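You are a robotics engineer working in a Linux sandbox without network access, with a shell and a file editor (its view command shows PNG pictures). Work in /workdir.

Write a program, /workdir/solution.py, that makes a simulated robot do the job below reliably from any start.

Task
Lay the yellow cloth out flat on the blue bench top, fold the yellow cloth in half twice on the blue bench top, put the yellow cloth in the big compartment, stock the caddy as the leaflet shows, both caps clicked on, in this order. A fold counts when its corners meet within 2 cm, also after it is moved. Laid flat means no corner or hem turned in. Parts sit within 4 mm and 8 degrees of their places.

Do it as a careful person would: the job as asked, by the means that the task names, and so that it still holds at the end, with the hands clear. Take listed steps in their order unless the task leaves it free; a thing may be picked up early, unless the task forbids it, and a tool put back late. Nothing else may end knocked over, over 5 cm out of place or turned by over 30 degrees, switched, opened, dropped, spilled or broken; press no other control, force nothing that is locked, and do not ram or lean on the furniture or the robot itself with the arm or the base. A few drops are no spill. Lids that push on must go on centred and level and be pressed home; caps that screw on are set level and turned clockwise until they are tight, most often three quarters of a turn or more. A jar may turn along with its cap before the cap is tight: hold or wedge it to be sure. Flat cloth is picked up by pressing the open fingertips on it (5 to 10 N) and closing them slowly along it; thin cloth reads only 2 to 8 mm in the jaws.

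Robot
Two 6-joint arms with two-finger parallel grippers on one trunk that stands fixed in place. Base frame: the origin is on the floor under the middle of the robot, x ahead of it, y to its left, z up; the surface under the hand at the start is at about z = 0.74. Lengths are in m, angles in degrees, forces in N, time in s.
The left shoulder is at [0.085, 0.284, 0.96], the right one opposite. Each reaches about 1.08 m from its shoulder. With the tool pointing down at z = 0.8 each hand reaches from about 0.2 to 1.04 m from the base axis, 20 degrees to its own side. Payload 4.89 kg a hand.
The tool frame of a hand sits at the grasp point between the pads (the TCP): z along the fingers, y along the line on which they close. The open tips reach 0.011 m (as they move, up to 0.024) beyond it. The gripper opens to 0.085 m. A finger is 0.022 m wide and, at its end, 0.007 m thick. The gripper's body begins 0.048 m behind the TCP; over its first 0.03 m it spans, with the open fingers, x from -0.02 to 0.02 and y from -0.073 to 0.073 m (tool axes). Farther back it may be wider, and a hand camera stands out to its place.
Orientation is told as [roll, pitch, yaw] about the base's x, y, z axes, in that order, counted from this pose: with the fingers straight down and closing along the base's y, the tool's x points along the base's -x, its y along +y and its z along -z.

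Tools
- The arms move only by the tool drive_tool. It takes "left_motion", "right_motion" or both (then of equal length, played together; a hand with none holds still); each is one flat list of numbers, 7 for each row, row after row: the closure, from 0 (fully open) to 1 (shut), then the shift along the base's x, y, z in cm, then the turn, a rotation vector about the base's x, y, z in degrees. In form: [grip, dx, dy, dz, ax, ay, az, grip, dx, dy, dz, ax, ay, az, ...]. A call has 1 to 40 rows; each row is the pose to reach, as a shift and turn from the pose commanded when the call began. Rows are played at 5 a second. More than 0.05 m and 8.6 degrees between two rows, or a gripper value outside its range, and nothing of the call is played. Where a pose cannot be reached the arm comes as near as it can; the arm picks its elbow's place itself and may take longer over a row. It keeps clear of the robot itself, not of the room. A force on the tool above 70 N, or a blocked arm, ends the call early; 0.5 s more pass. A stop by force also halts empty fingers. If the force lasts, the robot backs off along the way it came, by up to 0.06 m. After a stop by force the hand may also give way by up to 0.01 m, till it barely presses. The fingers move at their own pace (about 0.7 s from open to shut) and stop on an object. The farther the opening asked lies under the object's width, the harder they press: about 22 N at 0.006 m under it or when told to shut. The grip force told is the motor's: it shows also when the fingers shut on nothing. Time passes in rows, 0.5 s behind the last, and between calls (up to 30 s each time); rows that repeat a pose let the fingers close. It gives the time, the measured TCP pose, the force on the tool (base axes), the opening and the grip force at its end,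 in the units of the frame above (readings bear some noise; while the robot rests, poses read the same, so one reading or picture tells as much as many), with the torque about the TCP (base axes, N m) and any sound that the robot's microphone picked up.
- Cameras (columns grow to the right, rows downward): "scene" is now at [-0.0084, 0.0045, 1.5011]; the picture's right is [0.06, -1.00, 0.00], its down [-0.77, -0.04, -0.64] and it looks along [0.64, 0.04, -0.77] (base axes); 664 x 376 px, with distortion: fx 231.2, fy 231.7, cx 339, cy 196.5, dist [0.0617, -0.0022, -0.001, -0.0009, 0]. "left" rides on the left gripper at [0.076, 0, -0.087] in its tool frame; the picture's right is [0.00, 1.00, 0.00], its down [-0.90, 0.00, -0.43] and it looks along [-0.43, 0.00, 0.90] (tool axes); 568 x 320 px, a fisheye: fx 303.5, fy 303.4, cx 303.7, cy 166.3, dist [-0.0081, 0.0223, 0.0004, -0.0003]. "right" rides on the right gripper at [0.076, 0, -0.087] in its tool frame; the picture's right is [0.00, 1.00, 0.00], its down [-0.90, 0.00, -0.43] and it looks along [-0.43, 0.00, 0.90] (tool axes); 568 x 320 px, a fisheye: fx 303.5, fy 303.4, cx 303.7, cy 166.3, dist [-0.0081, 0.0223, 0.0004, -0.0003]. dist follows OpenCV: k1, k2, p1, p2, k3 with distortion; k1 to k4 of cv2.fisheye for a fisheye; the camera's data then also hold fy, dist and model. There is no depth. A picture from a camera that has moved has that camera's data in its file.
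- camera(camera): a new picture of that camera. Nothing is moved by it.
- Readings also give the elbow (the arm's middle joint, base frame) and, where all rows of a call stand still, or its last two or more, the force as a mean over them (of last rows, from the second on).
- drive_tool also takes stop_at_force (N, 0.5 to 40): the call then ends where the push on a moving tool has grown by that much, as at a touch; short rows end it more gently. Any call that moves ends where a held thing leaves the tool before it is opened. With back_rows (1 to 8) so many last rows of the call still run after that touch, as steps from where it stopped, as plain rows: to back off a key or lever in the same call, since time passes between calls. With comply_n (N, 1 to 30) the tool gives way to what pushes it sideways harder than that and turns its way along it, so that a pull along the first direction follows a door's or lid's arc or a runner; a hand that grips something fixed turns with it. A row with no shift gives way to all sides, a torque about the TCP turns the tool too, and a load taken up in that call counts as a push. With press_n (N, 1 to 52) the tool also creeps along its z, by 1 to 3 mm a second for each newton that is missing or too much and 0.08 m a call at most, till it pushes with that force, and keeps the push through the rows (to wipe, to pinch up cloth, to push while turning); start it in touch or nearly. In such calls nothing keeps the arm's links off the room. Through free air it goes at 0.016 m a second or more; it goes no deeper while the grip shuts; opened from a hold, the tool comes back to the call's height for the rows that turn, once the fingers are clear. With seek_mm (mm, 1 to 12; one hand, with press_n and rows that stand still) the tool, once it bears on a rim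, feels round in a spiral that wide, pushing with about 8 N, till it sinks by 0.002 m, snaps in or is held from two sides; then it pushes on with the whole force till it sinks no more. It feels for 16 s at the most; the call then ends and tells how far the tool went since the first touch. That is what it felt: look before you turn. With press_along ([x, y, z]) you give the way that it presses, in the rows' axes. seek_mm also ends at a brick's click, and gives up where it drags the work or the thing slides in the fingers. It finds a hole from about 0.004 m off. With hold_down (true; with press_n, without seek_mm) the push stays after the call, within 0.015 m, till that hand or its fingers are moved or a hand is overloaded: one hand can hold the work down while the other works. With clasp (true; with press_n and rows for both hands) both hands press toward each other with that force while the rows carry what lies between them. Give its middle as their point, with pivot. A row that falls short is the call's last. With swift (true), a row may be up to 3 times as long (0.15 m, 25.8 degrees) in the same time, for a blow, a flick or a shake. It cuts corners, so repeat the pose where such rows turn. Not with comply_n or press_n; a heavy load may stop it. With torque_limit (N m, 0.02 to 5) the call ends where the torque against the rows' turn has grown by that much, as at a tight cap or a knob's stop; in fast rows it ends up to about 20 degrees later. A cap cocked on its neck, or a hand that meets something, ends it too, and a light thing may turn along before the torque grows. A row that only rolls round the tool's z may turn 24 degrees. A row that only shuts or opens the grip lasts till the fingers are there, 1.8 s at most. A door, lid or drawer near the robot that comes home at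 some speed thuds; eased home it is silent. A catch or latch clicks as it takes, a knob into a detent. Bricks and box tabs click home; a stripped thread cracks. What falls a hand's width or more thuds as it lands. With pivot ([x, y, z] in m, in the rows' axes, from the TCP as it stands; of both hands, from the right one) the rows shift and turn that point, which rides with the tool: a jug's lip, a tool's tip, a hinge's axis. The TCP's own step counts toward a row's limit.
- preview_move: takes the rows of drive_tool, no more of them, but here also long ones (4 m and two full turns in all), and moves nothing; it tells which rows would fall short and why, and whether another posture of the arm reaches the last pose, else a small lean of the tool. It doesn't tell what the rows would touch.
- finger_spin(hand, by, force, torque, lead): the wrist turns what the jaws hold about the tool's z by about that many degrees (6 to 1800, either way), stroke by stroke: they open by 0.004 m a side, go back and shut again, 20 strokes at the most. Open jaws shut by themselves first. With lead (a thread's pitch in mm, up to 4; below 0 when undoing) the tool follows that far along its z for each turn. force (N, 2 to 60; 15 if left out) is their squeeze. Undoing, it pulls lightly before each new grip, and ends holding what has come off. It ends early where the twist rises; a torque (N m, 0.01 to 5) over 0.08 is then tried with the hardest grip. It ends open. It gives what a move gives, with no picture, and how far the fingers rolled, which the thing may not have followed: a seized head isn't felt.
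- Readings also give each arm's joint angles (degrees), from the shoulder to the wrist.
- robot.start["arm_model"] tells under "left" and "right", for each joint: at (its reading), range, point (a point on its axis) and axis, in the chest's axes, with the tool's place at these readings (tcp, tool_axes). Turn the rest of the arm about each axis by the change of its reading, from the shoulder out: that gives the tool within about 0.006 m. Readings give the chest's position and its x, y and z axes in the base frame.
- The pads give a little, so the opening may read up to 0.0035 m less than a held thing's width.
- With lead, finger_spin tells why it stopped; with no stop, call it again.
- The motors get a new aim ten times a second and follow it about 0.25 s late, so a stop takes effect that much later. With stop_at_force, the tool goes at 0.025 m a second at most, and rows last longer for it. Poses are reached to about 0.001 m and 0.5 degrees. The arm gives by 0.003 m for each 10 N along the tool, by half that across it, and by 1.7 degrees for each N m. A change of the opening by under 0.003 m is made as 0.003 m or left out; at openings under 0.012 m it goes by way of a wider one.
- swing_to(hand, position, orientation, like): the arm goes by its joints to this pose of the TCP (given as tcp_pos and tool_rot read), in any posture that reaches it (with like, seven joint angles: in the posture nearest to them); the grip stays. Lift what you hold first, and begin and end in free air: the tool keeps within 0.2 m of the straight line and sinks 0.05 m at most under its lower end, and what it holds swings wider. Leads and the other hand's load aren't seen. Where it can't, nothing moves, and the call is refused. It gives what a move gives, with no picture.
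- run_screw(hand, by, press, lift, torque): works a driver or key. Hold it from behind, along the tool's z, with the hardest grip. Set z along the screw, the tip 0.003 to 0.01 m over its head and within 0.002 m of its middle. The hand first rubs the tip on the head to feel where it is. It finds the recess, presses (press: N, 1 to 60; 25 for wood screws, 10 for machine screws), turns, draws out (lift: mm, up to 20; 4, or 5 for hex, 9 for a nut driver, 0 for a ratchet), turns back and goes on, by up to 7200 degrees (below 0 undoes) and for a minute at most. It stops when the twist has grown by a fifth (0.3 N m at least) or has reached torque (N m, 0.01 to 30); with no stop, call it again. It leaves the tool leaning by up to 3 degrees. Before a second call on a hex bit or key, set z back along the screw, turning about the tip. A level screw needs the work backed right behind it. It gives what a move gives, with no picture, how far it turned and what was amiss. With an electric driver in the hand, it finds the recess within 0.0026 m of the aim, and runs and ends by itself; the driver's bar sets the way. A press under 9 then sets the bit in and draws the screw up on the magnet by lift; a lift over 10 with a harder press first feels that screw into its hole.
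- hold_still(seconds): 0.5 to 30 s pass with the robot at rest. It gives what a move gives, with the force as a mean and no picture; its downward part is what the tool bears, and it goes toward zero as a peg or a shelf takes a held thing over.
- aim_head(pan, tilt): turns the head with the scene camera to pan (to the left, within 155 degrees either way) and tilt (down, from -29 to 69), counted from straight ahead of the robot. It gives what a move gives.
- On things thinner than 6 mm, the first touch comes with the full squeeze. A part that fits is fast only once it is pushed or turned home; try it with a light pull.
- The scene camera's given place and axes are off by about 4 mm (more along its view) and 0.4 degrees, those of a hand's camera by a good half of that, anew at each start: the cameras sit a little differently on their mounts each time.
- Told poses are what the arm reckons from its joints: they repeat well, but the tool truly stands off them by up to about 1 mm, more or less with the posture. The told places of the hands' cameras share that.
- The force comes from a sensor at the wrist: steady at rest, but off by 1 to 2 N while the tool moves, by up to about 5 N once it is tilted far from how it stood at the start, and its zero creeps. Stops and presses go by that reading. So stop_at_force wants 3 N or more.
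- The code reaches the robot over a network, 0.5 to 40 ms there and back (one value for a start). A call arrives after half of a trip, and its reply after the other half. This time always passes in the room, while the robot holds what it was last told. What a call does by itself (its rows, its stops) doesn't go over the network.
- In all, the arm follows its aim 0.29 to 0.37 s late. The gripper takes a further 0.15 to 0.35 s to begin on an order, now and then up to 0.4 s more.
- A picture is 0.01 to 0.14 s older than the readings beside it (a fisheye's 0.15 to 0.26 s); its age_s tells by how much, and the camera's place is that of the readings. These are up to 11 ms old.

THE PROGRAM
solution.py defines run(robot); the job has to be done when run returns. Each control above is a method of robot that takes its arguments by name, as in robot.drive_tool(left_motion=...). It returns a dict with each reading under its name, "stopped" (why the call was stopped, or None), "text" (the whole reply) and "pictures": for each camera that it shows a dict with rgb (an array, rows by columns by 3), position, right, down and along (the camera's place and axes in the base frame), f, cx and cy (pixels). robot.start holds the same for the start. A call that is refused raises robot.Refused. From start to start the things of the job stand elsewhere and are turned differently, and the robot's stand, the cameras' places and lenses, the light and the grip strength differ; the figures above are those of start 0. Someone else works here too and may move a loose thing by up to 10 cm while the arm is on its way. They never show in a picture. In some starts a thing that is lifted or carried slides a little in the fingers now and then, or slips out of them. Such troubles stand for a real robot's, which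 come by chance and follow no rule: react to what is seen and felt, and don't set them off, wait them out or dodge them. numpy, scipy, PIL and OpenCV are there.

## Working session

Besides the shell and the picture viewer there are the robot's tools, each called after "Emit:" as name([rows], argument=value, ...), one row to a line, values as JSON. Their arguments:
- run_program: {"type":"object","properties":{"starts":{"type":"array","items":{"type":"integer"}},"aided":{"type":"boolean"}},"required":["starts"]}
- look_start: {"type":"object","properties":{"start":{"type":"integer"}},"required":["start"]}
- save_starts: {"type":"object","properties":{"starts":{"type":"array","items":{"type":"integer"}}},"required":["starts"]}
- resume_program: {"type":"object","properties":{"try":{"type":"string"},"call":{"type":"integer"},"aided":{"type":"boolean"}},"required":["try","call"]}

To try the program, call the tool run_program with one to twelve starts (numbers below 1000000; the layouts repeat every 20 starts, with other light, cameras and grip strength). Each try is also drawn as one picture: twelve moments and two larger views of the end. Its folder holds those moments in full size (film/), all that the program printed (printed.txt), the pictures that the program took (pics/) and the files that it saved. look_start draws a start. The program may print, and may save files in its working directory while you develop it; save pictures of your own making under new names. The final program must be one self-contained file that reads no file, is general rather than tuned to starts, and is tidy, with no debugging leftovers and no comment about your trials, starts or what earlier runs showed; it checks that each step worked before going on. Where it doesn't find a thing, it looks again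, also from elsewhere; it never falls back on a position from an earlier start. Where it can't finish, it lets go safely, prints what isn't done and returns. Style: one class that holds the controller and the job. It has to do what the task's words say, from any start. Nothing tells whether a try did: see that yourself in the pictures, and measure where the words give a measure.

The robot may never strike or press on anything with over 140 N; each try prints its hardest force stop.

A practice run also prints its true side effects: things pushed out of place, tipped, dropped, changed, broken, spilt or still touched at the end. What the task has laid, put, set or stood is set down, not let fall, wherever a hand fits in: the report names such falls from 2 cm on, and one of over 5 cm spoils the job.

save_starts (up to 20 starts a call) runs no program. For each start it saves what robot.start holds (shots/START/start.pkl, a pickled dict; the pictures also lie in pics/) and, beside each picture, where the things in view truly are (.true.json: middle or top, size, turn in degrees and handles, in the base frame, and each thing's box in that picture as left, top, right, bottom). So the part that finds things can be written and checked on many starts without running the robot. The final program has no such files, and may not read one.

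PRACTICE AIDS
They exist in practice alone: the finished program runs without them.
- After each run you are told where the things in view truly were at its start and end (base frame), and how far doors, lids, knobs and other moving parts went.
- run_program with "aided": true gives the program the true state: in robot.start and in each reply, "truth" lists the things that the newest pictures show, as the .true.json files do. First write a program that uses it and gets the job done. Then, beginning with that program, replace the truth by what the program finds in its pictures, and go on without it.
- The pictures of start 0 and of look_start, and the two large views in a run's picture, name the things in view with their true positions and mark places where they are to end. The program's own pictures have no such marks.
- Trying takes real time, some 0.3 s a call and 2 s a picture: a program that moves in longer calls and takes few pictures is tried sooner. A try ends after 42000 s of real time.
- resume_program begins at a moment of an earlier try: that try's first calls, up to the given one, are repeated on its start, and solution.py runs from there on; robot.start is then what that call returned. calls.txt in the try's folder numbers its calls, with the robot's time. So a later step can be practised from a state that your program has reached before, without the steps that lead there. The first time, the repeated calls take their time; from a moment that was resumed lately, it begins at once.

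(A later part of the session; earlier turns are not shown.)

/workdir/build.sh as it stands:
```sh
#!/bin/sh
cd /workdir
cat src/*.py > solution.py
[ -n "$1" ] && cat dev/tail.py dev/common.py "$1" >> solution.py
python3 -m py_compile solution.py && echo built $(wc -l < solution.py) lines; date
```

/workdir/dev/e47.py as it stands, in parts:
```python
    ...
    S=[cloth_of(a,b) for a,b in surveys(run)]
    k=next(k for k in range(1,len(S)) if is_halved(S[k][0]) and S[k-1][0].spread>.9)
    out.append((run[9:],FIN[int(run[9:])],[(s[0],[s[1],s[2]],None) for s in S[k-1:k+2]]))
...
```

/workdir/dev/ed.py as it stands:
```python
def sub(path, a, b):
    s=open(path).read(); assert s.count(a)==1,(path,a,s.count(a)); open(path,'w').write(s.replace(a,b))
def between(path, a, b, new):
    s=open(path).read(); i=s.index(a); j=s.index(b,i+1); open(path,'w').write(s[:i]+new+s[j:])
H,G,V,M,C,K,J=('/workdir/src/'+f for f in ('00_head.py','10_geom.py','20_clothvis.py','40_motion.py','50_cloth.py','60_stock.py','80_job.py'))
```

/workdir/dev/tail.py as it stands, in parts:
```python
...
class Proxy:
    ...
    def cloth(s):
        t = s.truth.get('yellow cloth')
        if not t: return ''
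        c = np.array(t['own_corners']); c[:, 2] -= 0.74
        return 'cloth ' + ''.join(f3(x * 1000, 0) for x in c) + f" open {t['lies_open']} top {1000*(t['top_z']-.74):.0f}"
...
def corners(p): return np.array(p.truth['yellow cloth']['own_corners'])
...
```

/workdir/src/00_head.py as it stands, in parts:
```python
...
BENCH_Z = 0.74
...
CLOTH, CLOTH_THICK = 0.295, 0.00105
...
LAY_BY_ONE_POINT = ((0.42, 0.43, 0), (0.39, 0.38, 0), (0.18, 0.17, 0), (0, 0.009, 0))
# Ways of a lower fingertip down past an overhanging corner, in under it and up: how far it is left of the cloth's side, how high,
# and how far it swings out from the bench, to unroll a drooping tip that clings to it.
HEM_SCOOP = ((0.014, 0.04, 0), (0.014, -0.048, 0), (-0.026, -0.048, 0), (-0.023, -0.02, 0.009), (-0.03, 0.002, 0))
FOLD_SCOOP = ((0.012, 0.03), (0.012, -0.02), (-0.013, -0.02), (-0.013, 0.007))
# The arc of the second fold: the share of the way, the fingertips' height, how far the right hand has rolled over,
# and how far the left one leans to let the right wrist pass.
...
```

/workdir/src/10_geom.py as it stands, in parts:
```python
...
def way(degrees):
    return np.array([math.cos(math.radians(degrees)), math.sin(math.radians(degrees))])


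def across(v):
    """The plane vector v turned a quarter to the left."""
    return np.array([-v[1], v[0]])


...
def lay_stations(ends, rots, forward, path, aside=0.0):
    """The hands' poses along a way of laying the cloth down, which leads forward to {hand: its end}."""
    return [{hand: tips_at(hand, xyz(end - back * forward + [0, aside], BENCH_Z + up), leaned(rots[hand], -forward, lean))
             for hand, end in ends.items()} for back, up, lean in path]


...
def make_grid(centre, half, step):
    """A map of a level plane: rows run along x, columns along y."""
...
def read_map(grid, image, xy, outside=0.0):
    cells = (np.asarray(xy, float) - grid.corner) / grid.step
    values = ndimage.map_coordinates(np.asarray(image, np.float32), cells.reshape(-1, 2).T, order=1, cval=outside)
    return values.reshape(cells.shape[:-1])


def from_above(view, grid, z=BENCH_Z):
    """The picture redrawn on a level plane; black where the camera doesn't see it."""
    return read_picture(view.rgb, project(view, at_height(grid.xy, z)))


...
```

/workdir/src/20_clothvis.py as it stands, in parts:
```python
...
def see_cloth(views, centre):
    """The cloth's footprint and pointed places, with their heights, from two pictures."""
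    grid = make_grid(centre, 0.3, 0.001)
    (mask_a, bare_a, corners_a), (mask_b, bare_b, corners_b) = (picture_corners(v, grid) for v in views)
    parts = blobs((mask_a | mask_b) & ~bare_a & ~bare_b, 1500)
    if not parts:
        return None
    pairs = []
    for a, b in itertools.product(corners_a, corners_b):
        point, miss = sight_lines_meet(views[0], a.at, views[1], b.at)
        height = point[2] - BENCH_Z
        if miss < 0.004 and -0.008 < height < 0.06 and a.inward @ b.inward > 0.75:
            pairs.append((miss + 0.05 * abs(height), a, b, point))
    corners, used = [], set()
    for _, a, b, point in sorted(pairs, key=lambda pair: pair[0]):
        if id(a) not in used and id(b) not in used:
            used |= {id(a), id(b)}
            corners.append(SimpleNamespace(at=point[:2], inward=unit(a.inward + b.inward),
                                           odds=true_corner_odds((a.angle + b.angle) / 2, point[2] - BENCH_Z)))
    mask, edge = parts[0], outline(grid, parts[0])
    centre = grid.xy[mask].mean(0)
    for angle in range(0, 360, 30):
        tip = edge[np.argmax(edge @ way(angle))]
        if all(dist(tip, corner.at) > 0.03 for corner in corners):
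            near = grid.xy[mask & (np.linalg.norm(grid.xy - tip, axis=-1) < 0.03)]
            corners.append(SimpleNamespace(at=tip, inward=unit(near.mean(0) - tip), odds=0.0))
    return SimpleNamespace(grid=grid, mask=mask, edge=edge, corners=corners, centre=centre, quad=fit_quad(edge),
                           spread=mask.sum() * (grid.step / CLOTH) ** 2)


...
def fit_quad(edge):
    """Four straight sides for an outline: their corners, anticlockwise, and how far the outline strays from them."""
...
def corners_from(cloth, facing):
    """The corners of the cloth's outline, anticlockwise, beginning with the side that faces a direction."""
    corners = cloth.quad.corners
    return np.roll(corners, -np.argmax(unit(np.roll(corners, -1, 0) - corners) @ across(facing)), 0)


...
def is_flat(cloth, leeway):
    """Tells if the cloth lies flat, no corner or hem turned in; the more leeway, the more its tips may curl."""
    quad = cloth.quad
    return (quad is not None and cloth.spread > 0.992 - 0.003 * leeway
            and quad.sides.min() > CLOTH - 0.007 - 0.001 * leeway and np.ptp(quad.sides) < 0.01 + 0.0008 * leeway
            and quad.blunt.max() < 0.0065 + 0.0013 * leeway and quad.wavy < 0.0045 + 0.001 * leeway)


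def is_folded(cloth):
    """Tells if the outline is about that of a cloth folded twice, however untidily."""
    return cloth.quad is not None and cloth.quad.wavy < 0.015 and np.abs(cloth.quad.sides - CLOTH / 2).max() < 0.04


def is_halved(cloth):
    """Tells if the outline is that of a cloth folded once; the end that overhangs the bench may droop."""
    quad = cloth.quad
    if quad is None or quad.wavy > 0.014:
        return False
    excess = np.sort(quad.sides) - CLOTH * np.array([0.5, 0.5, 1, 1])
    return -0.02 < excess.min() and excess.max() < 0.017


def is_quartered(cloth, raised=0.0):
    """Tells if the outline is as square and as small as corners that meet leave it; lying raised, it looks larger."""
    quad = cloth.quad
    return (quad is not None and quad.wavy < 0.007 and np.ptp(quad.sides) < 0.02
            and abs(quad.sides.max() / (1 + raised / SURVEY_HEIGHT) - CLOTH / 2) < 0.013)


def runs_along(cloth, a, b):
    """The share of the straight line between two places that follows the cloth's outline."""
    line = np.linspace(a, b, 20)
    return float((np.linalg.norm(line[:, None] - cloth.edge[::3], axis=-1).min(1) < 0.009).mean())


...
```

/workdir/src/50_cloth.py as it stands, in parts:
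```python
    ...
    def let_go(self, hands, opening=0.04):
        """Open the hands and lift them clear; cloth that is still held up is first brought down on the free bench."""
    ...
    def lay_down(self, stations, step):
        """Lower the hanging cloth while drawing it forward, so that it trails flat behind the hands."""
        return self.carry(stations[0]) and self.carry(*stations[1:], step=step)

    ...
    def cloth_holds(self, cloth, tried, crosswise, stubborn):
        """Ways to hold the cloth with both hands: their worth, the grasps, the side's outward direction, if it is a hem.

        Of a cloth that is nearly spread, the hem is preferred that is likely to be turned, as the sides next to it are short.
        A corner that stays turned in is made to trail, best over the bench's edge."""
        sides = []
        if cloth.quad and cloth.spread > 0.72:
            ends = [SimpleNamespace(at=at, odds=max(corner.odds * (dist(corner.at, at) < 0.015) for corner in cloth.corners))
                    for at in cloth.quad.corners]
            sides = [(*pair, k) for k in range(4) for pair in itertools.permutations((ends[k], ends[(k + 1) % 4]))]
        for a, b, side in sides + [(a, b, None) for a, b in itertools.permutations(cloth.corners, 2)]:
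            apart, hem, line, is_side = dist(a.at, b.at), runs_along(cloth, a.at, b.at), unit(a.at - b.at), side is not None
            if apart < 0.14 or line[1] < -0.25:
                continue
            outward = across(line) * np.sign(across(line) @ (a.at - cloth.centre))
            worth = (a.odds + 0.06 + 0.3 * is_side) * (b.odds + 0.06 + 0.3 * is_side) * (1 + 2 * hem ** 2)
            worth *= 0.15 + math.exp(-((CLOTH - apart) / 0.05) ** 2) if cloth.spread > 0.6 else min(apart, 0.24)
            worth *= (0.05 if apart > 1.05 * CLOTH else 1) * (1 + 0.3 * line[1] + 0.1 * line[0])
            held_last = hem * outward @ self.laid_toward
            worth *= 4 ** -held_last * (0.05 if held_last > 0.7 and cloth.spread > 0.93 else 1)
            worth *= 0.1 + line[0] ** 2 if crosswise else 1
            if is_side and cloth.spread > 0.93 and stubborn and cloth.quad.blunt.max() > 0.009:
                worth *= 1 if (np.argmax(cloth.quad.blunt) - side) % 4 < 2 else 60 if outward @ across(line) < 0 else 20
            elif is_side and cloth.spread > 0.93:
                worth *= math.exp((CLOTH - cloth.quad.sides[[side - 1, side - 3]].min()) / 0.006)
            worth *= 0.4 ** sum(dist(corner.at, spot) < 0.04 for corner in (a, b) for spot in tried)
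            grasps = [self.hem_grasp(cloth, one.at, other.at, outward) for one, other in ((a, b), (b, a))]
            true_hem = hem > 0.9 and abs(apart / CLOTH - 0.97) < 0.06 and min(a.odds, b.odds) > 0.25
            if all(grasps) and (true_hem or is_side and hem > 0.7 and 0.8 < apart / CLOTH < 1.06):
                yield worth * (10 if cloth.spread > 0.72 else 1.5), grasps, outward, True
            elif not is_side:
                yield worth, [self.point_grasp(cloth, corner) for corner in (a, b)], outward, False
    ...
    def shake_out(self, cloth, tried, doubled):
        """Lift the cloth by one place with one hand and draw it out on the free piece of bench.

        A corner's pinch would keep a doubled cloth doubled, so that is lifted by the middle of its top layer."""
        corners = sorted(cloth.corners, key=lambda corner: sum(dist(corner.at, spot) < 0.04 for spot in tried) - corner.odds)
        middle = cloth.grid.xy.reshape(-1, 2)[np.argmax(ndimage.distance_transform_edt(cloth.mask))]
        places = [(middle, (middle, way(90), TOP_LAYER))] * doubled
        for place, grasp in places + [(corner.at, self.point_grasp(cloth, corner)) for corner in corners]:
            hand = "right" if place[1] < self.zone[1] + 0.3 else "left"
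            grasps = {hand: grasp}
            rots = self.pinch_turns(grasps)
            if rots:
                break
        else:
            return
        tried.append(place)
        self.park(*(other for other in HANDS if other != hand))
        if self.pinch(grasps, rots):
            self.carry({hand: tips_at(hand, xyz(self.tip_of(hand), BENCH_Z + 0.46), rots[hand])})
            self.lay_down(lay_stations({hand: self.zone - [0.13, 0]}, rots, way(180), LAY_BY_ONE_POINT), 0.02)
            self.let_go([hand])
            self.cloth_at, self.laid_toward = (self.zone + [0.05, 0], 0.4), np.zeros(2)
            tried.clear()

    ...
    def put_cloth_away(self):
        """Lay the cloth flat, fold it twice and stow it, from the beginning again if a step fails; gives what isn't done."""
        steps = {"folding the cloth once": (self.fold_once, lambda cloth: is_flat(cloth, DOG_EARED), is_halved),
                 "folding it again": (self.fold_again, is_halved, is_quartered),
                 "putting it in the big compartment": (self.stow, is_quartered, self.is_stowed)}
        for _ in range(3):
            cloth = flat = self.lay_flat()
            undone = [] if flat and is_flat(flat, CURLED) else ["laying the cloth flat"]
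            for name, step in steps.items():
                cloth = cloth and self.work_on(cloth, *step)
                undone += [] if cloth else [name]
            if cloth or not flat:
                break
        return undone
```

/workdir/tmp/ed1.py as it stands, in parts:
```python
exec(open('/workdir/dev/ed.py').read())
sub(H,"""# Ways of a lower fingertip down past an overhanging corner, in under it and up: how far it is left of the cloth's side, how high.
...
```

```bash
cd /workdir && python - <<'EOF'
exec(open('/workdir/dev/ed.py').read())
sub(H,'''# and how far it swings out from the bench, to unroll a drooping tip that clings to it.
HEM_SCOOP = ((0.014, 0.04, 0), (0.014, -0.048, 0), (-0.026, -0.048, 0), (-0.023, -0.02, 0.009), (-0.03, 0.002, 0))
''','''# and how far it swings out from the bench, to unroll a drooping tip that clings to it.
HEM_SCOOP = ((0.014, 0.04, 0), (0.014, -0.052, 0), (-0.034, -0.052, -0.002), (-0.034, -0.035, -0.002),
             (-0.028, -0.012, 0.011), (-0.031, 0.002, 0.007))
''')
sub(V,'''    return SimpleNamespace(grid=grid, mask=mask, edge=edge, corners=corners, centre=centre, quad=fit_quad(edge),
                           spread=mask.sum() * (grid.step / CLOTH) ** 2)''','''    return SimpleNamespace(grid=grid, mask=mask, edge=edge, corners=corners, centre=centre, quad=fit_quad(edge),
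                           spread=mask.sum() * (grid.step / CLOTH) ** 2, views=views)''')
sub(V,'''    """Tells if the cloth lies flat, no corner or hem turned in; the more leeway, the more its tips may curl."""
    quad = cloth.quad
    return (quad is not None and cloth.spread > 0.992 - 0.003 * leeway
            and quad.sides.min() > CLOTH - 0.007 - 0.001 * leeway and np.ptp(quad.sides) < 0.01 + 0.0008 * leeway
            and quad.blunt.max() < 0.0065 + 0.0013 * leeway and quad.wavy < 0.0045 + 0.001 * leeway)
''','''    """Tells if the cloth lies flat, no corner or hem turned in; the more leeway, the more its tips may curl.

    The left tips get less of it, for the second fold grips them and would turn a curl right over."""
    quad = cloth.quad
    if quad is None:
        return False
    curl = np.maximum(leeway - 3 * (quad.corners[:, 1] > cloth.centre[1]), 0)
    return (cloth.spread > 0.992 - 0.003 * leeway and quad.wavy < 0.0045 + 0.001 * leeway
            and quad.sides.min() > CLOTH - 0.007 - 0.001 * leeway and np.ptp(quad.sides) < 0.01 + 0.0008 * leeway
            and all(quad.blunt < 0.0065 + 0.0013 * curl))
''')
sub(V,'''    """Tells if the outline is that of a cloth folded once; the end that overhangs the bench may droop."""
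    quad = cloth.quad
    if quad is None or quad.wavy > 0.014:
        return False
    excess = np.sort(quad.sides) - CLOTH * np.array([0.5, 0.5, 1, 1])
    return -0.02 < excess.min() and excess.max() < 0.017
''','''    """Tells if the outline is that of a cloth folded once. Its left end overhangs the bench and may droop;
    at its right end, corners that don't meet would leave a notch."""
    quad = cloth.quad
    if quad is None or quad.wavy > 0.014:
        return False
    excess = np.sort(quad.sides) - CLOTH * np.array([0.5, 0.5, 1, 1])
    notch = np.linalg.norm(cloth.edge - corners_from(cloth, way(90))[2], axis=1).min()
    return -0.02 < excess.min() and excess.max() < 0.017 and notch < 0.011
''')
sub(V,'''def runs_along(cloth, a, b):''','''def is_tidy(cloth):
    """Tells if the cloth is folded twice with its top layer smooth near the open corner; a tucked tip shows as a sharp shade."""
    if not is_quartered(cloth):
        return False
    corner = corners_from(cloth, way(90))[2]
    grid = make_grid(corner, 0.09, 0.001)
    inside = ndimage.distance_transform_edt(read_map(cloth.grid, cloth.mask, grid.xy) > 0.5) * grid.step > 0.016
    inside &= np.linalg.norm(grid.xy - corner, axis=-1) < 0.06
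    lights = [np.log1p(from_above(view, grid, BENCH_Z + 0.005)[..., :2].mean(-1)) for view in cloth.views]
    shades = [np.abs(ndimage.gaussian_filter(light, 1.5) - ndimage.gaussian_filter(light, 3.75)) for light in lights]
    return np.mean([shade[inside].max(initial=0) for shade in shades]) < 0.055


def runs_along(cloth, a, b):''')
sub(C,'''(self.fold_again, is_halved, is_quartered),''','''(self.fold_again, is_halved, is_tidy),''')
sub(C,'''        A corner that stays turned in is made to trail, best over the bench's edge."""''','''        A corner that stays turned in is made to trail, best over the bench's edge and on the right."""''')
sub(C,'''            if is_side and cloth.spread > 0.93 and stubborn and cloth.quad.blunt.max() > 0.009:
                worth *= 1 if (np.argmax(cloth.quad.blunt) - side) % 4 < 2 else 60 if outward @ across(line) < 0 else 20
''','''            if is_side and cloth.spread > 0.93 and stubborn and cloth.quad.blunt.max() > 0.0078:
                turned = np.argmax(cloth.quad.blunt)
                worth *= 1 if (turned - side) % 4 < 2 else 60 if outward @ across(line) < 0 else 20
                worth *= 1 if (cloth.quad.corners[turned] - cloth.centre) @ line > 0 else 4
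''')
sub(C,'''            self.lay_down(lay_stations({hand: self.zone - [0.13, 0]}, rots, way(180), LAY_BY_ONE_POINT), 0.02)
            self.let_go([hand])
            self.cloth_at, self.laid_toward = (self.zone + [0.05, 0], 0.4), np.zeros(2)
''','''            middle = self.zone + [0, 0.1 * (hand == "left")]
            self.lay_down(lay_stations({hand: middle - [0.13, 0]}, rots, way(180), LAY_BY_ONE_POINT), 0.02)
            self.let_go([hand])
            self.cloth_at, self.laid_toward = (middle + [0.05, 0], 0.4), np.zeros(2)
''')
EOF
cat >> dev/e47.py <<'EOF'
print('tidy false:',[(n,round(m)) for n,m,S in out if S[2][0].quad and not is_tidy(S[2][0])])
print('halved false:',[(n,round(m)) for n,m,S in out if not is_halved(S[1][0])])
print('left curl:',[(n,round(m)) for n,m,S in out if S[0][0].quad and S[0][0].quad.blunt[S[0][0].quad.corners[:,1]>S[0][0].centre[1]].max()>.0078])
EOF
sed -i 's/if is_halved(S\[k\]\[0\]) and S/if .45<S[k][0].spread<.55 and S/' dev/e47.py; cd dev; python e47.py | tail -3; python cl.py 082_start223 082_start214 | cut -c1-60
```

```text
tidy false: [('108', 23), ('169', 21), ('189', 19), ('220', 48)]
halved false: [('189', 19), ('220', 48)]
left curl: [('108', 23), ('171', 29), ('215', 28)]
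223 #0 call 34 t 60 sp 0.179 sides [110. 160.  70. 260.] blu
223 #1 call 56 t 119 sp 0.428 
223 #2 call 74 t 167 sp 0.733 sides [293. 230. 221. 266.] bl
223 #3 call 94 t 207 sp 0.929 sides [274. 285. 279. 294.] bl
223 #4 call 115 t 249 sp 0.979 sides [290. 291. 292. 290.] b
223 #5 call 132 t 280 sp 0.492 sides [299. 148. 290. 139.] b
223 #6 call 152 t 341 sp 0.251 sides [146. 146. 146. 149.] b
223 #7 call 172 t 411 sp 0.270 sides [152. 159. 159. 142.] b
214 #0 call 34 t 60 sp 0.175 
214 #1 call 57 t 130 sp 0.821 
214 #2 call 77 t 174 sp 1.009 sides [293. 292. 298. 298.] bl
214 #3 call 94 t 211 sp 0.512 sides [304. 147. 296. 148.] bl
214 #4 call 114 t 272 sp 0.262 sides [155. 147. 147. 150.] b
214 #5 call 134 t 341 sp 0.285 sides [161. 155. 159. 153.] b
```

```bash
cd /workdir && (cat dev/x47base.py; echo 'def exp(j,p): fold_with(j,p,HEM_SCOOP)') > dev/x48.py && ./build.sh dev/x48.py
```

```text
built 2117 lines
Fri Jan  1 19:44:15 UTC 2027
```

Emit:
resume_program(try="082_start223", call=131, aided=true)

```text
start 223: the program ran to its end; ended at 347 s after 31 calls; force stops 0; side effects: none; picture: runs/088_start223/film.png
truly, at the start (base frame, m): yellow cloth middle [0.514, -0.145, 0.759], its own corners [[0.399, -0.161, 0.741], [0.497, -0.142, 0.741], [0.591, -0.063, 0.741], [0.504, -0.207, 0.764]], 20% lying open; blue bench top top [0.68, 0.27, 0.74], turned -90.0 degrees; big compartment top [0.546, 0.278, 0.748], turned -92.0 degrees; cleaning caddy middle [0.544, 0.219, 0.756], turned -92.0 degrees; spray bottle middle [0.341, 0.397, 0.79], turned -166.0 degrees; dust puffer middle [0.35, 0.241, 0.8], turned -92.0 degrees; gel pot middle [0.344, 0.053, 0.766], turned -92.0 degrees; key brush middle [0.348, 0.189, 0.785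], turned -92.0 degrees; swab tube middle [0.347, 0.147, 0.783], turned -92.0 degrees; spray cap middle [0.354, 0.349, 0.756], turned -92.0 degrees; swab tube cap middle [0.346, 0.106, 0.752], turned -92.0 degrees; caddy leaflet middle [0.777, 0.234, 0.873], turned -86.0 degrees
truly, at the end (base frame, m): yellow cloth middle [0.37, -0.332, 0.744], its own corners [[0.309, -0.411, 0.741], [0.308, -0.407, 0.743], [0.314, -0.412, 0.745], [0.319, -0.405, 0.747]], 26% lying open; blue bench top top [0.68, 0.27, 0.74], turned -90.0 degrees; big compartment top [0.546, 0.278, 0.748], turned -92.0 degrees; cleaning caddy middle [0.544, 0.219, 0.756], turned -92.0 degrees; spray bottle middle [0.341, 0.397, 0.79], turned -166.0 degrees; dust puffer middle [0.35, 0.241, 0.8], turned -92.0 degrees; gel pot middle [0.344, 0.053, 0.766], turned -92.0 degrees; key brush middle [0.348, 0.189, 0.785], turned -92.0 degrees; swab tube middle [0.347, 0.147, 0.783], turned -92.0 degrees; spray cap middle [0.354, 0.349, 0.756], turned -92.0 degrees; swab tube cap middle [0.346, 0.106, 0.752], turned -92.0 degrees; stock tray middle [0.349, 0.199, 0.746], turned -92.0 degrees; caddy leaflet middle [0.777, 0.234, 0.873], turned -86.0 degrees
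```

```bash
cd /workdir; grep "RES\|STOP\|Trace" runs/088_*/log.txt | cut -c1-190
```

```text
RES start [0.263 -0.116] [27 -9 -2][26 -12 -5] [306 -419 1][304 -413 2][253 -125 -2][254 -128 -5]
RES (-0.034, -0.052, -0.002) [27 -9 -2][26 -12 -5] [1.4 0.8 0.8]
RES (-0.034, -0.035, -0.002) [27 -9 -2][26 -12 -5] [1.1 0.0 0.3]
RES (-0.028, -0.012, 0.011) [29 -9 4][26 -13 2] [1.3 0.2 0.7]
RES (-0.031, 0.002, 0.007) [25 -12 21][21 -16 16] [1.4 -0.6 0.5]
RES shut 2.1 [26 -11 22][20 -16 16] tip [23 -32 5]
RES held 2.4 2.1 [309 -411 2][308 -406 3][315 -396 34][320 -391 31]  tips [433 -363 9][311 -376 18]
RES survey folded [147 147 144 148] [309 -411 1][308 -407 3][314 -412 5][319 -405 7]  max 13
```

```bash
cd /workdir && ./build.sh && python dev/e28.py 2>&1 | tail -5; cp solution.py tmp/solution_089.py; rm -rf tmp/src_bak089; cp -r src tmp/src_bak089; python -m pyflakes solution.py 2>&1 | head; awk 'length>135' solution.py | wc -l
```

```text
built 1922 lines
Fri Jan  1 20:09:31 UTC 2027
[541 -350 774][2 1 -169] [411 -393 774][50 0 11]
[649 268 818][-0 0 -0] [420 -600 1050][0 0 -0]
[649 330 782][-0 0 -0] [420 -600 1050][0 0 -0]
[649 330 782][-0 0 -0] [420 -600 1050][0 0 -0]
[649 330 842][-0 0 -0] [420 -600 1050][0 0 -0]
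python3.13: No module named pyflakes
3
```

Emit:
run_program(starts=[224,225,226,227,228,229,230,231,232,233,234,235])

```text
start 224: the program ran to its end; ended at 640 s after 301 calls; force stops 0; side effects: none; picture: runs/089_start224/film.png
truly, at the start (base frame, m): yellow cloth middle [0.591, -0.251, 0.76], its own corners [[0.5, -0.308, 0.741], [0.6, -0.264, 0.741], [0.653, -0.13, 0.743], [0.588, -0.314, 0.741]], 21% lying open; blue bench top top [0.73, 0.17, 0.74], turned -90.0 degrees; big compartment top [0.615, 0.149, 0.748], turned -95.0 degrees; cleaning caddy middle [0.609, 0.09, 0.756], turned -95.0 degrees; spray bottle middle [0.406, 0.206, 0.794], turned 85.0 degrees; dust puffer middle [0.418, 0.142, 0.8], turned -90.0 degrees; gel pot middle [0.418, -0.046, 0.766], turned -90.0 degrees; key brush middle [0.361, 0.064, 0.781], turned -87.0 degrees; swab tube middle [0.434, 0.082, 0.783], turned -13.0 degrees; spray cap middle [0.361, 0.135, 0.752], turned -90.0 degrees; swab tube cap middle [0.418, 0.007, 0.752], turned -90.0 degrees; stock tray middle [0.418, 0.1, 0.746], turned -90.0 degrees; caddy leaflet middle [0.869, 0.153, 0.873], turned -88.0 degrees
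truly, at the end (base frame, m): yellow cloth middle [0.613, 0.15, 0.752], its own corners [[0.535, 0.093, 0.749], [0.536, 0.092, 0.751], [0.535, 0.087, 0.757], [0.537, 0.092, 0.758]], 26% lying open; blue bench top top [0.73, 0.17, 0.74], turned -90.0 degrees; big compartment top [0.615, 0.149, 0.748], turned -95.0 degrees; cleaning caddy middle [0.609, 0.09, 0.756], turned -95.0 degrees; spray bottle middle [0.664, 0.013, 0.798], turned 136.0 degrees; dust puffer middle [0.656, -0.042, 0.804], turned 99.0 degrees; gel pot middle [0.539, -0.004, 0.77], turned -90.0 degrees; key brush middle [0.602, 0.019, 0.789], turned -137.0 degrees; swab tube middle [0.598, -0.038, 0.787], turned -14.0 degrees; spray cap middle [0.664, 0.013, 0.84], turned -61.0 degrees; swab tube cap middle [0.598, -0.038, 0.826], turned 0.0 degrees; orange staff t-shirt middle [0.727, 0.797, 0.788], its own corners (two of the hem, then the upper outer ends) [[0.736, 0.703, 0.748], [0.708, 0.807, 0.746], [0.857, 0.717, 0.756], [0.668, 0.728, 0.745]], the middle of its top edge [0.76, 0.908, 0.748], 12% lying open
The job is done.

start 225: the program ran to its end; ended at 1155 s after 522 calls; force stops 0; side effects: none; picture: runs/089_start225/film.png
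truly, at the start (base frame, m): yellow cloth middle [0.621, -0.146, 0.76], its own corners [[0.523, -0.205, 0.741], [0.627, -0.16, 0.741], [0.678, -0.029, 0.741], [0.611, -0.205, 0.743]], 24% lying open; blue bench top top [0.83, 0.32, 0.74], turned -90.0 degrees; big compartment top [0.712, 0.312, 0.748], turned -94.0 degrees; cleaning caddy middle [0.708, 0.254, 0.756], turned -94.0 degrees; spray bottle middle [0.532, 0.358, 0.794], turned -90.0 degrees; dust puffer middle [0.532, 0.297, 0.8], turned -90.0 degrees; gel pot middle [0.534, 0.109, 0.766], turned -90.0 degrees; key brush middle [0.498, 0.45, 0.781], turned -171.0 degrees; swab tube middle [0.541, 0.164, 0.783], turned 41.0 degrees; spray cap middle [0.531, 0.405, 0.756], turned -90.0 degrees; swab tube cap middle [0.458, 0.2, 0.748], turned 14.0 degrees; stock tray middle [0.533, 0.255, 0.746], turned -90.0 degrees; caddy leaflet middle [0.969, 0.332, 0.873], turned -90.0 degrees
truly, at the end (base frame, m): yellow cloth middle [0.713, 0.323, 0.752], its own corners [[0.641, 0.254, 0.757], [0.641, 0.256, 0.759], [0.641, 0.255, 0.761], [0.654, 0.271, 0.753]], 25% lying open; blue bench top top [0.83, 0.32, 0.74], turned -90.0 degrees; big compartment top [0.712, 0.312, 0.748], turned -94.0 degrees; cleaning caddy middle [0.708, 0.254, 0.756], turned -94.0 degrees; spray bottle middle [0.764, 0.178, 0.798], turned -40.0 degrees; dust puffer middle [0.759, 0.123, 0.804], turned 30.0 degrees; gel pot middle [0.639, 0.157, 0.77], turned -90.0 degrees; key brush middle [0.702, 0.182, 0.789], turned 140.0 degrees; swab tube middle [0.699, 0.125, 0.787], turned -19.0 degrees; spray cap middle [0.764, 0.178, 0.84], turned -10.0 degrees; swab tube cap middle [0.699, 0.125, 0.826], turned 14.0 degrees
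The job is done.

start 226: the program ran to its end; ended at 1670 s after 723 calls; force stops 0; side effects: none; picture: runs/089_start226/film.png
truly, at the start (base frame, m): yellow cloth middle [0.535, -0.118, 0.761], its own corners [[0.434, -0.134, 0.741], [0.541, -0.131, 0.741], [0.609, -0.034, 0.765], [0.488, -0.17, 0.741]], 21% lying open; blue bench top top [0.73, 0.27, 0.74], turned -90.0 degrees; big compartment top [0.622, 0.241, 0.748], turned -99.0 degrees; cleaning caddy middle [0.613, 0.183, 0.756], turned -99.0 degrees; spray bottle middle [0.439, 0.3, 0.794], turned -107.0 degrees; dust puffer middle [0.418, 0.242, 0.8], turned -90.0 degrees; gel pot middle [0.418, 0.054, 0.766], turned -90.0 degrees; key brush middle [0.36, 0.118, 0.781], turned 38.0 degrees; swab tube middle [0.418, 0.148, 0.783], turned -90.0 degrees; spray cap middle [0.418, 0.35, 0.756], turned -90.0 degrees; swab tube cap middle [0.418, 0.107, 0.752], turned -90.0 degrees; caddy leaflet middle [0.886, 0.183, 0.873], turned -82.0 degrees; stock tray middle [0.418, 0.2, 0.746], turned -90.0 degrees
truly, at the end (base frame, m): yellow cloth middle [0.495, -0.208, 0.742], its own corners [[0.347, -0.355, 0.742], [0.363, -0.084, 0.757], [0.642, -0.063, 0.751], [0.638, -0.34, 0.755]], 99% lying open; blue bench top top [0.73, 0.27, 0.74], turned -90.0 degrees; big compartment top [0.622, 0.241, 0.748], turned -99.0 degrees; cleaning caddy middle [0.613, 0.183, 0.756], turned -99.0 degrees; spray bottle middle [0.661, 0.104, 0.798], turned -56.0 degrees; dust puffer middle [0.653, 0.048, 0.804], turned 80.0 degrees; gel pot middle [0.536, 0.094, 0.77], turned -90.0 degrees; key brush middle [0.602, 0.112, 0.789], turned -12.0 degrees; swab tube middle [0.593, 0.057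, 0.787], turned -90.0 degrees; spray cap middle [0.661, 0.104, 0.84], turned -3.0 degrees; swab tube cap middle [0.593, 0.057, 0.826], turned 30.0 degrees
Not done: laying the cloth flat; folding the cloth once; folding it again; putting it in the big compartment

start 227: the program ran to its end; ended at 1173 s after 531 calls; force stops 0; side effects: none; picture: runs/089_start227/film.png
truly, at the start (base frame, m): yellow cloth middle [0.619, -0.31, 0.76], its own corners [[0.517, -0.328, 0.741], [0.61, -0.303, 0.741], [0.72, -0.212, 0.741], [0.568, -0.352, 0.767]], 19% lying open; blue bench top top [0.78, 0.17, 0.74], turned -90.0 degrees; big compartment top [0.639, 0.164, 0.748], turned -86.0 degrees; cleaning caddy middle [0.644, 0.105, 0.756], turned -86.0 degrees; spray bottle middle [0.404, 0.121, 0.79], turned -128.0 degrees; dust puffer middle [0.468, 0.142, 0.8], turned -90.0 degrees; gel pot middle [0.468, -0.046, 0.766], turned -90.0 degrees; key brush middle [0.474, 0.072, 0.785], turned 29.0 degrees; swab tube middle [0.455, 0.195, 0.783], turned -55.0 degrees; spray cap middle [0.425, 0.293, 0.752], turned 72.0 degrees; swab tube cap middle [0.468, 0.007, 0.752], turned -90.0 degrees; caddy leaflet middle [0.906, 0.078, 0.873], turned -85.0 degrees; stock tray middle [0.468, 0.1, 0.746], turned -90.0 degrees
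truly, at the end (base frame, m): yellow cloth middle [0.645, 0.17, 0.753], its own corners [[0.585, 0.093, 0.762], [0.584, 0.1, 0.774], [0.578, 0.097, 0.752], [0.599, 0.105, 0.75]], 26% lying open; blue bench top top [0.78, 0.17, 0.74], turned -90.0 degrees; big compartment top [0.639, 0.164, 0.748], turned -86.0 degrees; cleaning caddy middle [0.644, 0.105, 0.756], turned -86.0 degrees; spray bottle middle [0.71, 0.037, 0.798], turned -178.0 degrees; dust puffer middle [0.713, -0.019, 0.804], turned 40.0 degrees; gel pot middle [0.59, 0.001, 0.77], turned -90.0 degrees; key brush middle [0.65, 0.034, 0.789], turned -11.0 degrees; swab tube middle [0.653, -0.022, 0.787], turned -56.0 degrees; spray cap middle [0.71, 0.037, 0.84], turned 165.0 degrees; swab tube cap middle [0.653, -0.022, 0.826], turned -30.0 degrees
The job is done.

start 228: the program ran to its end; ended at 1526 s after 694 calls; force stops 0; side effects: none; picture: runs/089_start228/film.png
truly, at the start (base frame, m): yellow cloth middle [0.631, -0.196, 0.758], its own corners [[0.513, -0.215, 0.741], [0.633, -0.214, 0.741], [0.679, -0.105, 0.747], [0.627, -0.276, 0.741]], 25% lying open; blue bench top top [0.78, 0.17, 0.74], turned -90.0 degrees; big compartment top [0.658, 0.175, 0.748], turned -92.0 degrees; cleaning caddy middle [0.656, 0.116, 0.756], turned -92.0 degrees; spray bottle middle [0.406, 0.23, 0.79], turned -16.0 degrees; dust puffer middle [0.468, 0.142, 0.8], turned -90.0 degrees; gel pot middle [0.468, -0.046, 0.766], turned -90.0 degrees; key brush middle [0.468, 0.09, 0.785], turned -90.0 degrees; swab tube middle [0.457, 0.038, 0.783], turned 77.0 degrees; spray cap middle [0.474, 0.292, 0.752], turned 72.0 degrees; swab tube cap middle [0.41, 0.026, 0.748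], turned -4.0 degrees; caddy leaflet middle [0.943, 0.142, 0.873], turned -94.0 degrees; stock tray middle [0.468, 0.1, 0.746], turned -90.0 degrees
truly, at the end (base frame, m): yellow cloth middle [0.565, -0.282, 0.75], its own corners [[0.575, -0.384, 0.741], [0.472, -0.327, 0.746], [0.689, -0.371, 0.748], [0.656, -0.237, 0.741]], 44% lying open; blue bench top top [0.78, 0.17, 0.74], turned -90.0 degrees; big compartment top [0.658, 0.175, 0.748], turned -92.0 degrees; cleaning caddy middle [0.656, 0.116, 0.756], turned -92.0 degrees; spray bottle middle [0.715, 0.041, 0.798], turned -75.0 degrees; dust puffer middle [0.711, -0.013, 0.804], turned 110.0 degrees; gel pot middle [0.591, 0.017, 0.77], turned -90.0 degrees; key brush middle [0.654, 0.045, 0.789], turned -140.0 degrees; swab tube middle [0.652, -0.013, 0.787], turned 27.0 degrees; spray cap middle [0.715, 0.041, 0.84], turned 163.0 degrees; swab tube cap middle [0.652, -0.013, 0.826], turned -4.0 degrees
Not done: laying the cloth flat; folding the cloth once; folding it again; putting it in the big compartment

start 229: the program ran to its end; ended at 615 s after 289 calls; force stops 0; side effects: none; picture: runs/089_start229/film.png
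truly, at the start (base frame, m): yellow cloth middle [0.649, -0.271, 0.76], its own corners [[0.552, -0.319, 0.741], [0.653, -0.288, 0.741], [0.723, -0.155, 0.742], [0.653, -0.343, 0.741]], 26% lying open; blue bench top top [0.78, 0.17, 0.74], turned -90.0 degrees; big compartment top [0.657, 0.171, 0.748], turned -86.0 degrees; cleaning caddy middle [0.661, 0.112, 0.756], turned -86.0 degrees; spray bottle middle [0.468, 0.203, 0.794], turned -90.0 degrees; dust puffer middle [0.468, 0.142, 0.8], turned -90.0 degrees; gel pot middle [0.484, 0.011, 0.766], turned 110.0 degrees; key brush middle [0.484, -0.053, 0.785], turned -100.0 degrees; swab tube middle [0.402, 0.056, 0.779], turned -36.0 degrees; spray cap middle [0.468, 0.25, 0.756], turned -90.0 degrees; swab tube cap middle [0.41, 0.173, 0.748], turned 110.0 degrees; stock tray middle [0.468, 0.1, 0.746], turned -90.0 degrees; caddy leaflet middle [0.928, 0.123, 0.873], turned -93.0 degrees
truly, at the end (base frame, m): yellow cloth middle [0.66, 0.179, 0.754], its own corners [[0.587, 0.112, 0.75], [0.591, 0.108, 0.757], [0.589, 0.111, 0.749], [0.608, 0.103, 0.749]], 25% lying open; blue bench top top [0.78, 0.17, 0.74], turned -90.0 degrees; big compartment top [0.657, 0.171, 0.748], turned -86.0 degrees; cleaning caddy middle [0.661, 0.112, 0.756], turned -86.0 degrees; spray bottle middle [0.726, 0.044, 0.798], turned -145.0 degrees; dust puffer middle [0.728, -0.013, 0.804], turned -150.0 degrees; gel pot middle [0.605, 0.007, 0.77], turned 107.0 degrees; key brush middle [0.664, 0.041, 0.789], turned -88.0 degrees; swab tube middle [0.67, -0.015, 0.787], turned -37.0 degrees; spray cap middle [0.726, 0.044, 0.84], turned 16.0 degrees; swab tube cap middle [0.67, -0.015, 0.826], turned 108.0 degrees
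The job is done.

start 230: the program ran to its end; ended at 659 s after 308 calls; force stops 0; side effects: none; picture: runs/089_start230/film.png
truly, at the start (base frame, m): yellow cloth middle [0.558, -0.147, 0.759], its own corners [[0.452, -0.205, 0.741], [0.56, -0.164, 0.741], [0.634, -0.028, 0.741], [0.569, -0.214, 0.741]], 26% lying open; blue bench top top [0.68, 0.27, 0.74], turned -90.0 degrees; big compartment top [0.545, 0.257, 0.748], turned -85.0 degrees; cleaning caddy middle [0.55, 0.198, 0.756], turned -85.0 degrees; spray bottle middle [0.368, 0.303, 0.794], turned -90.0 degrees; dust puffer middle [0.368, 0.242, 0.8], turned -90.0 degrees; gel pot middle [0.368, 0.054, 0.766], turned -90.0 degrees; key brush middle [0.368, 0.19, 0.785], turned -90.0 degrees; swab tube middle [0.368, 0.148, 0.783], turned -90.0 degrees; spray cap middle [0.412, 0.392, 0.752], turned 89.0 degrees; swab tube cap middle [0.301, 0.124, 0.748], turned -27.0 degrees; caddy leaflet middle [0.807, 0.306, 0.873], turned -97.0 degrees
truly, at the end (base frame, m): yellow cloth middle [0.547, 0.267, 0.753], its own corners [[0.486, 0.196, 0.749], [0.481, 0.195, 0.751], [0.479, 0.192, 0.753], [0.476, 0.205, 0.754]], 25% lying open; blue bench top top [0.68, 0.27, 0.74], turned -90.0 degrees; big compartment top [0.545, 0.257, 0.748], turned -85.0 degrees; cleaning caddy middle [0.55, 0.198, 0.756], turned -85.0 degrees; spray bottle middle [0.615, 0.131, 0.798], turned -140.0 degrees; dust puffer middle [0.621, 0.077, 0.804], turned 110.0 degrees; gel pot middle [0.497, 0.093, 0.77], turned -90.0 degrees; key brush middle [0.557, 0.127, 0.789], turned -130.0 degrees; swab tube middle [0.562, 0.07, 0.787], turned -18.0 degrees; spray cap middle [0.615, 0.131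, 0.84], turned 15.0 degrees; swab tube cap middle [0.562, 0.07, 0.826], turned -20.0 degrees
The job is done.

start 231: the program ran to its end; ended at 882 s after 405 calls; force stops 0; side effects: none; picture: runs/089_start231/film.png
truly, at the start (base frame, m): yellow cloth middle [0.639, -0.174, 0.759], its own corners [[0.544, -0.226, 0.741], [0.643, -0.189, 0.741], [0.718, -0.05, 0.741], [0.657, -0.254, 0.741]], 28% lying open; blue bench top top [0.73, 0.22, 0.74], turned -90.0 degrees; big compartment top [0.604, 0.211, 0.748], turned -94.0 degrees; cleaning caddy middle [0.599, 0.152, 0.756], turned -94.0 degrees; spray bottle middle [0.395, 0.265, 0.794], turned -80.0 degrees; dust puffer middle [0.418, 0.192, 0.8], turned -90.0 degrees; gel pot middle [0.419, 0.017, 0.766], turned -169.0 degrees; key brush middle [0.413, 0.13, 0.785], turned -49.0 degrees; swab tube middle [0.361, 0.049, 0.779], turned -46.0 degrees; spray cap middle [0.361, 0.199, 0.752], turned 162.0 degrees; swab tube cap middle [0.361, -0.003, 0.748], turned -14.0 degrees; caddy leaflet middle [0.85, 0.16, 0.873], turned -84.0 degrees; stock tray middle [0.418, 0.15, 0.746], turned -90.0 degrees
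truly, at the end (base frame, m): yellow cloth middle [0.604, 0.217, 0.752], its own corners [[0.526, 0.157, 0.755], [0.531, 0.152, 0.758], [0.531, 0.154, 0.762], [0.527, 0.159, 0.749]], 26% lying open; blue bench top top [0.73, 0.22, 0.74], turned -90.0 degrees; big compartment top [0.604, 0.211, 0.748], turned -94.0 degrees; cleaning caddy middle [0.6, 0.152, 0.756], turned -94.0 degrees; spray bottle middle [0.655, 0.075, 0.798], turned -29.0 degrees; dust puffer middle [0.65, 0.019, 0.804], turned 70.0 degrees; gel pot middle [0.531, 0.057, 0.77], turned -168.0 degrees; key brush middle [0.594, 0.08, 0.789], turned -98.0 degrees; swab tube middle [0.59, 0.025, 0.787], turned -45.0 degrees; spray cap middle [0.655, 0.075, 0.84], turned 163.0 degrees; swab tube cap middle [0.59, 0.025, 0.826], turned 5.0 degrees
The job is done.

start 232: the program ran to its end; ended at 630 s after 294 calls; force stops 0; side effects: none; picture: runs/089_start232/film.png
truly, at the start (base frame, m): yellow cloth middle [0.554, -0.278, 0.761], its own corners [[0.446, -0.313, 0.741], [0.558, -0.297, 0.741], [0.596, -0.197, 0.749], [0.537, -0.342, 0.741]], 23% lying open; blue bench top top [0.73, 0.17, 0.74], turned -90.0 degrees; big compartment top [0.585, 0.171, 0.748], turned -90.0 degrees; cleaning caddy middle [0.585, 0.112, 0.756], turned -90.0 degrees; spray bottle middle [0.411, 0.208, 0.794], turned -94.0 degrees; dust puffer middle [0.407, 0.147, 0.8], turned -94.0 degrees; gel pot middle [0.386, -0.011, 0.766], turned 150.0 degrees; key brush middle [0.404, 0.095, 0.785], turned -94.0 degrees; swab tube middle [0.401, 0.053, 0.783], turned -94.0 degrees; spray cap middle [0.385, 0.252, 0.756], turned -105.0 degrees; swab tube cap middle [0.476, -0.094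, 0.748], turned 76.0 degrees; caddy leaflet middle [0.816, 0.087, 0.873], turned -94.0 degrees; stock tray middle [0.404, 0.105, 0.746], turned -94.0 degrees
truly, at the end (base frame, m): yellow cloth middle [0.588, 0.178, 0.752], its own corners [[0.516, 0.111, 0.749], [0.516, 0.112, 0.751], [0.518, 0.106, 0.751], [0.522, 0.106, 0.753]], 26% lying open; blue bench top top [0.73, 0.17, 0.74], turned -90.0 degrees; big compartment top [0.585, 0.171, 0.748], turned -90.0 degrees; cleaning caddy middle [0.585, 0.112, 0.756], turned -90.0 degrees; spray bottle middle [0.646, 0.039, 0.798], turned -154.0 degrees; dust puffer middle [0.646, -0.015, 0.804], turned -91.0 degrees; gel pot middle [0.523, 0.011, 0.77], turned 150.0 degrees; key brush middle [0.585, 0.039, 0.789], turned -134.0 degrees; swab tube middle [0.586, -0.016, 0.787], turned -163.0 degrees; spray cap middle [0.646, 0.039, 0.84], turned -104.0 degrees; swab tube cap middle [0.586, -0.016, 0.826], turned 106.0 degrees
The job is done.

start 233: the program ran to its end; ended at 639 s after 294 calls; force stops 0; side effects: none; picture: runs/089_start233/film.png
truly, at the start (base frame, m): yellow cloth middle [0.664, -0.112, 0.761], its own corners [[0.556, -0.128, 0.741], [0.665, -0.117, 0.741], [0.717, -0.023, 0.758], [0.618, -0.138, 0.777]], 21% lying open; blue bench top top [0.78, 0.32, 0.74], turned -90.0 degrees; big compartment top [0.649, 0.317, 0.748], turned -93.0 degrees; cleaning caddy middle [0.646, 0.258, 0.756], turned -93.0 degrees; spray bottle middle [0.471, 0.367, 0.794], turned -89.0 degrees; dust puffer middle [0.472, 0.306, 0.8], turned -89.0 degrees; gel pot middle [0.474, 0.118, 0.766], turned -89.0 degrees; key brush middle [0.472, 0.254, 0.785], turned -89.0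 degrees; swab tube middle [0.473, 0.212, 0.783], turned -89.0 degrees; spray cap middle [0.41, 0.409, 0.752], turned -27.0 degrees; swab tube cap middle [0.524, 0.057, 0.748], turned -37.0 degrees; stock tray middle [0.472, 0.264, 0.746], turned -89.0 degrees; caddy leaflet middle [0.895, 0.347, 0.873], turned -85.0 degrees
truly, at the end (base frame, m): yellow cloth middle [0.651, 0.326, 0.752], its own corners [[0.579, 0.258, 0.758], [0.581, 0.259, 0.749], [0.581, 0.257, 0.753], [0.581, 0.255, 0.756]], 27% lying open; blue bench top top [0.78, 0.32, 0.74], turned -90.0 degrees; big compartment top [0.649, 0.317, 0.748], turned -93.0 degrees; cleaning caddy middle [0.646, 0.258, 0.756], turned -93.0 degrees; spray bottle middle [0.703, 0.184, 0.798], turned -150.0 degrees; dust puffer middle [0.701, 0.128, 0.804], turned 101.0 degrees; gel pot middle [0.579, 0.162, 0.77], turned -90.0 degrees; key brush middle [0.642, 0.187, 0.789], turned -49.0 degrees; swab tube middle [0.64, 0.13, 0.787], turned -18.0 degrees; spray cap middle [0.703, 0.184, 0.84], turned -27.0 degrees; swab tube cap middle [0.64, 0.13, 0.826], turned 35.0 degrees
The job is done.

start 234: the program ran to its end; ended at 541 s after 251 calls; force stops 0; side effects: none; picture: runs/089_start234/film.png
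truly, at the start (base frame, m): yellow cloth middle [0.586, -0.215, 0.761], its own corners [[0.488, -0.257, 0.741], [0.593, -0.23, 0.741], [0.632, -0.128, 0.753], [0.58, -0.267, 0.741]], 18% lying open; blue bench top top [0.78, 0.17, 0.74], turned -90.0 degrees; big compartment top [0.641, 0.144, 0.748], turned -91.0 degrees; cleaning caddy middle [0.64, 0.085, 0.756], turned -91.0 degrees; spray bottle middle [0.468, 0.203, 0.794], turned -90.0 degrees; dust puffer middle [0.478, 0.145, 0.8], turned 6.0 degrees; gel pot middle [0.468, -0.046, 0.766], turned -90.0 degrees; key brush middle [0.472, 0.26, 0.785], turned 0.0 degrees; swab tube middle [0.492, 0.048, 0.783], turned 176.0 degrees; spray cap middle [0.413, 0.286, 0.752], turned 180.0 degrees; swab tube cap middle [0.468, 0.007, 0.752], turned -90.0 degrees; caddy leaflet middle [0.92, 0.187, 0.873], turned -93.0 degrees; stock tray middle [0.468, 0.1, 0.746], turned -90.0 degrees
truly, at the end (base frame, m): yellow cloth middle [0.644, 0.143, 0.752], its own corners [[0.575, 0.072, 0.749], [0.575, 0.07, 0.751], [0.576, 0.07, 0.756], [0.582, 0.072, 0.756]], 27% lying open; blue bench top top [0.78, 0.17, 0.74], turned -90.0 degrees; big compartment top [0.641, 0.144, 0.748], turned -91.0 degrees; cleaning caddy middle [0.64, 0.085, 0.756], turned -91.0 degrees; spray bottle middle [0.699, 0.01, 0.798], turned 161.0 degrees; dust puffer middle [0.697, -0.045, 0.804], turned -64.0 degrees; gel pot middle [0.575, -0.015, 0.77], turned -90.0 degrees; key brush middle [0.638, 0.013, 0.789], turned 39.0 degrees; swab tube middle [0.637, -0.044, 0.787], turned 176.0 degrees; spray cap middle [0.699, 0.01, 0.84], turned -145.0 degrees; swab tube cap middle [0.637, -0.044, 0.826], turned 0.0 degrees
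The job is done.

start 235: the program ran to its end; ended at 782 s after 362 calls; force stops 0; side effects: none; picture: runs/089_start235/film.png
truly, at the start (base frame, m): yellow cloth middle [0.636, -0.206, 0.761], its own corners [[0.523, -0.263, 0.741], [0.638, -0.221, 0.741], [0.702, -0.101, 0.741], [0.661, -0.268, 0.742]], 25% lying open; blue bench top top [0.83, 0.22, 0.74], turned -90.0 degrees; big compartment top [0.698, 0.199, 0.748], turned -81.0 degrees; cleaning caddy middle [0.707, 0.141, 0.756], turned -81.0 degrees; spray bottle middle [0.518, 0.253, 0.794], turned -90.0 degrees; dust puffer middle [0.518, 0.192, 0.8], turned -90.0 degrees; gel pot middle [0.518, 0.004, 0.766], turned -90.0 degrees; key brush middle [0.518, 0.14, 0.785], turned -90.0 degrees; swab tube middle [0.518, 0.098, 0.783], turned -90.0 degrees; spray cap middle [0.46, 0.263, 0.752], turned 27.0 degrees; swab tube cap middle [0.518, 0.057, 0.752], turned -90.0 degrees; stock tray middle [0.518, 0.15, 0.746], turned -90.0 degrees
truly, at the end (base frame, m): yellow cloth middle [0.702, 0.209, 0.752], its own corners [[0.648, 0.129, 0.759], [0.644, 0.133, 0.751], [0.641, 0.132, 0.754], [0.649, 0.128, 0.756]], 26% lying open; blue bench top top [0.83, 0.22, 0.74], turned -90.0 degrees; big compartment top [0.698, 0.199, 0.748], turned -81.0 degrees; cleaning caddy middle [0.707, 0.141, 0.756], turned -81.0 degrees; spray bottle middle [0.778, 0.079, 0.798], turned -145.0 degrees; dust puffer middle [0.788, 0.024, 0.804], turned -94.0 degrees; gel pot middle [0.662, 0.032, 0.77], turned -94.0 degrees; key brush middle [0.718, 0.071, 0.789], turned -40.0 degrees; swab tube middle [0.728, 0.014, 0.787], turned -20.0 degrees; spray cap middle [0.778, 0.079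, 0.84], turned 29.0 degrees; swab tube cap middle [0.728, 0.014, 0.826], turned 10.0 degrees
The job is done.
```

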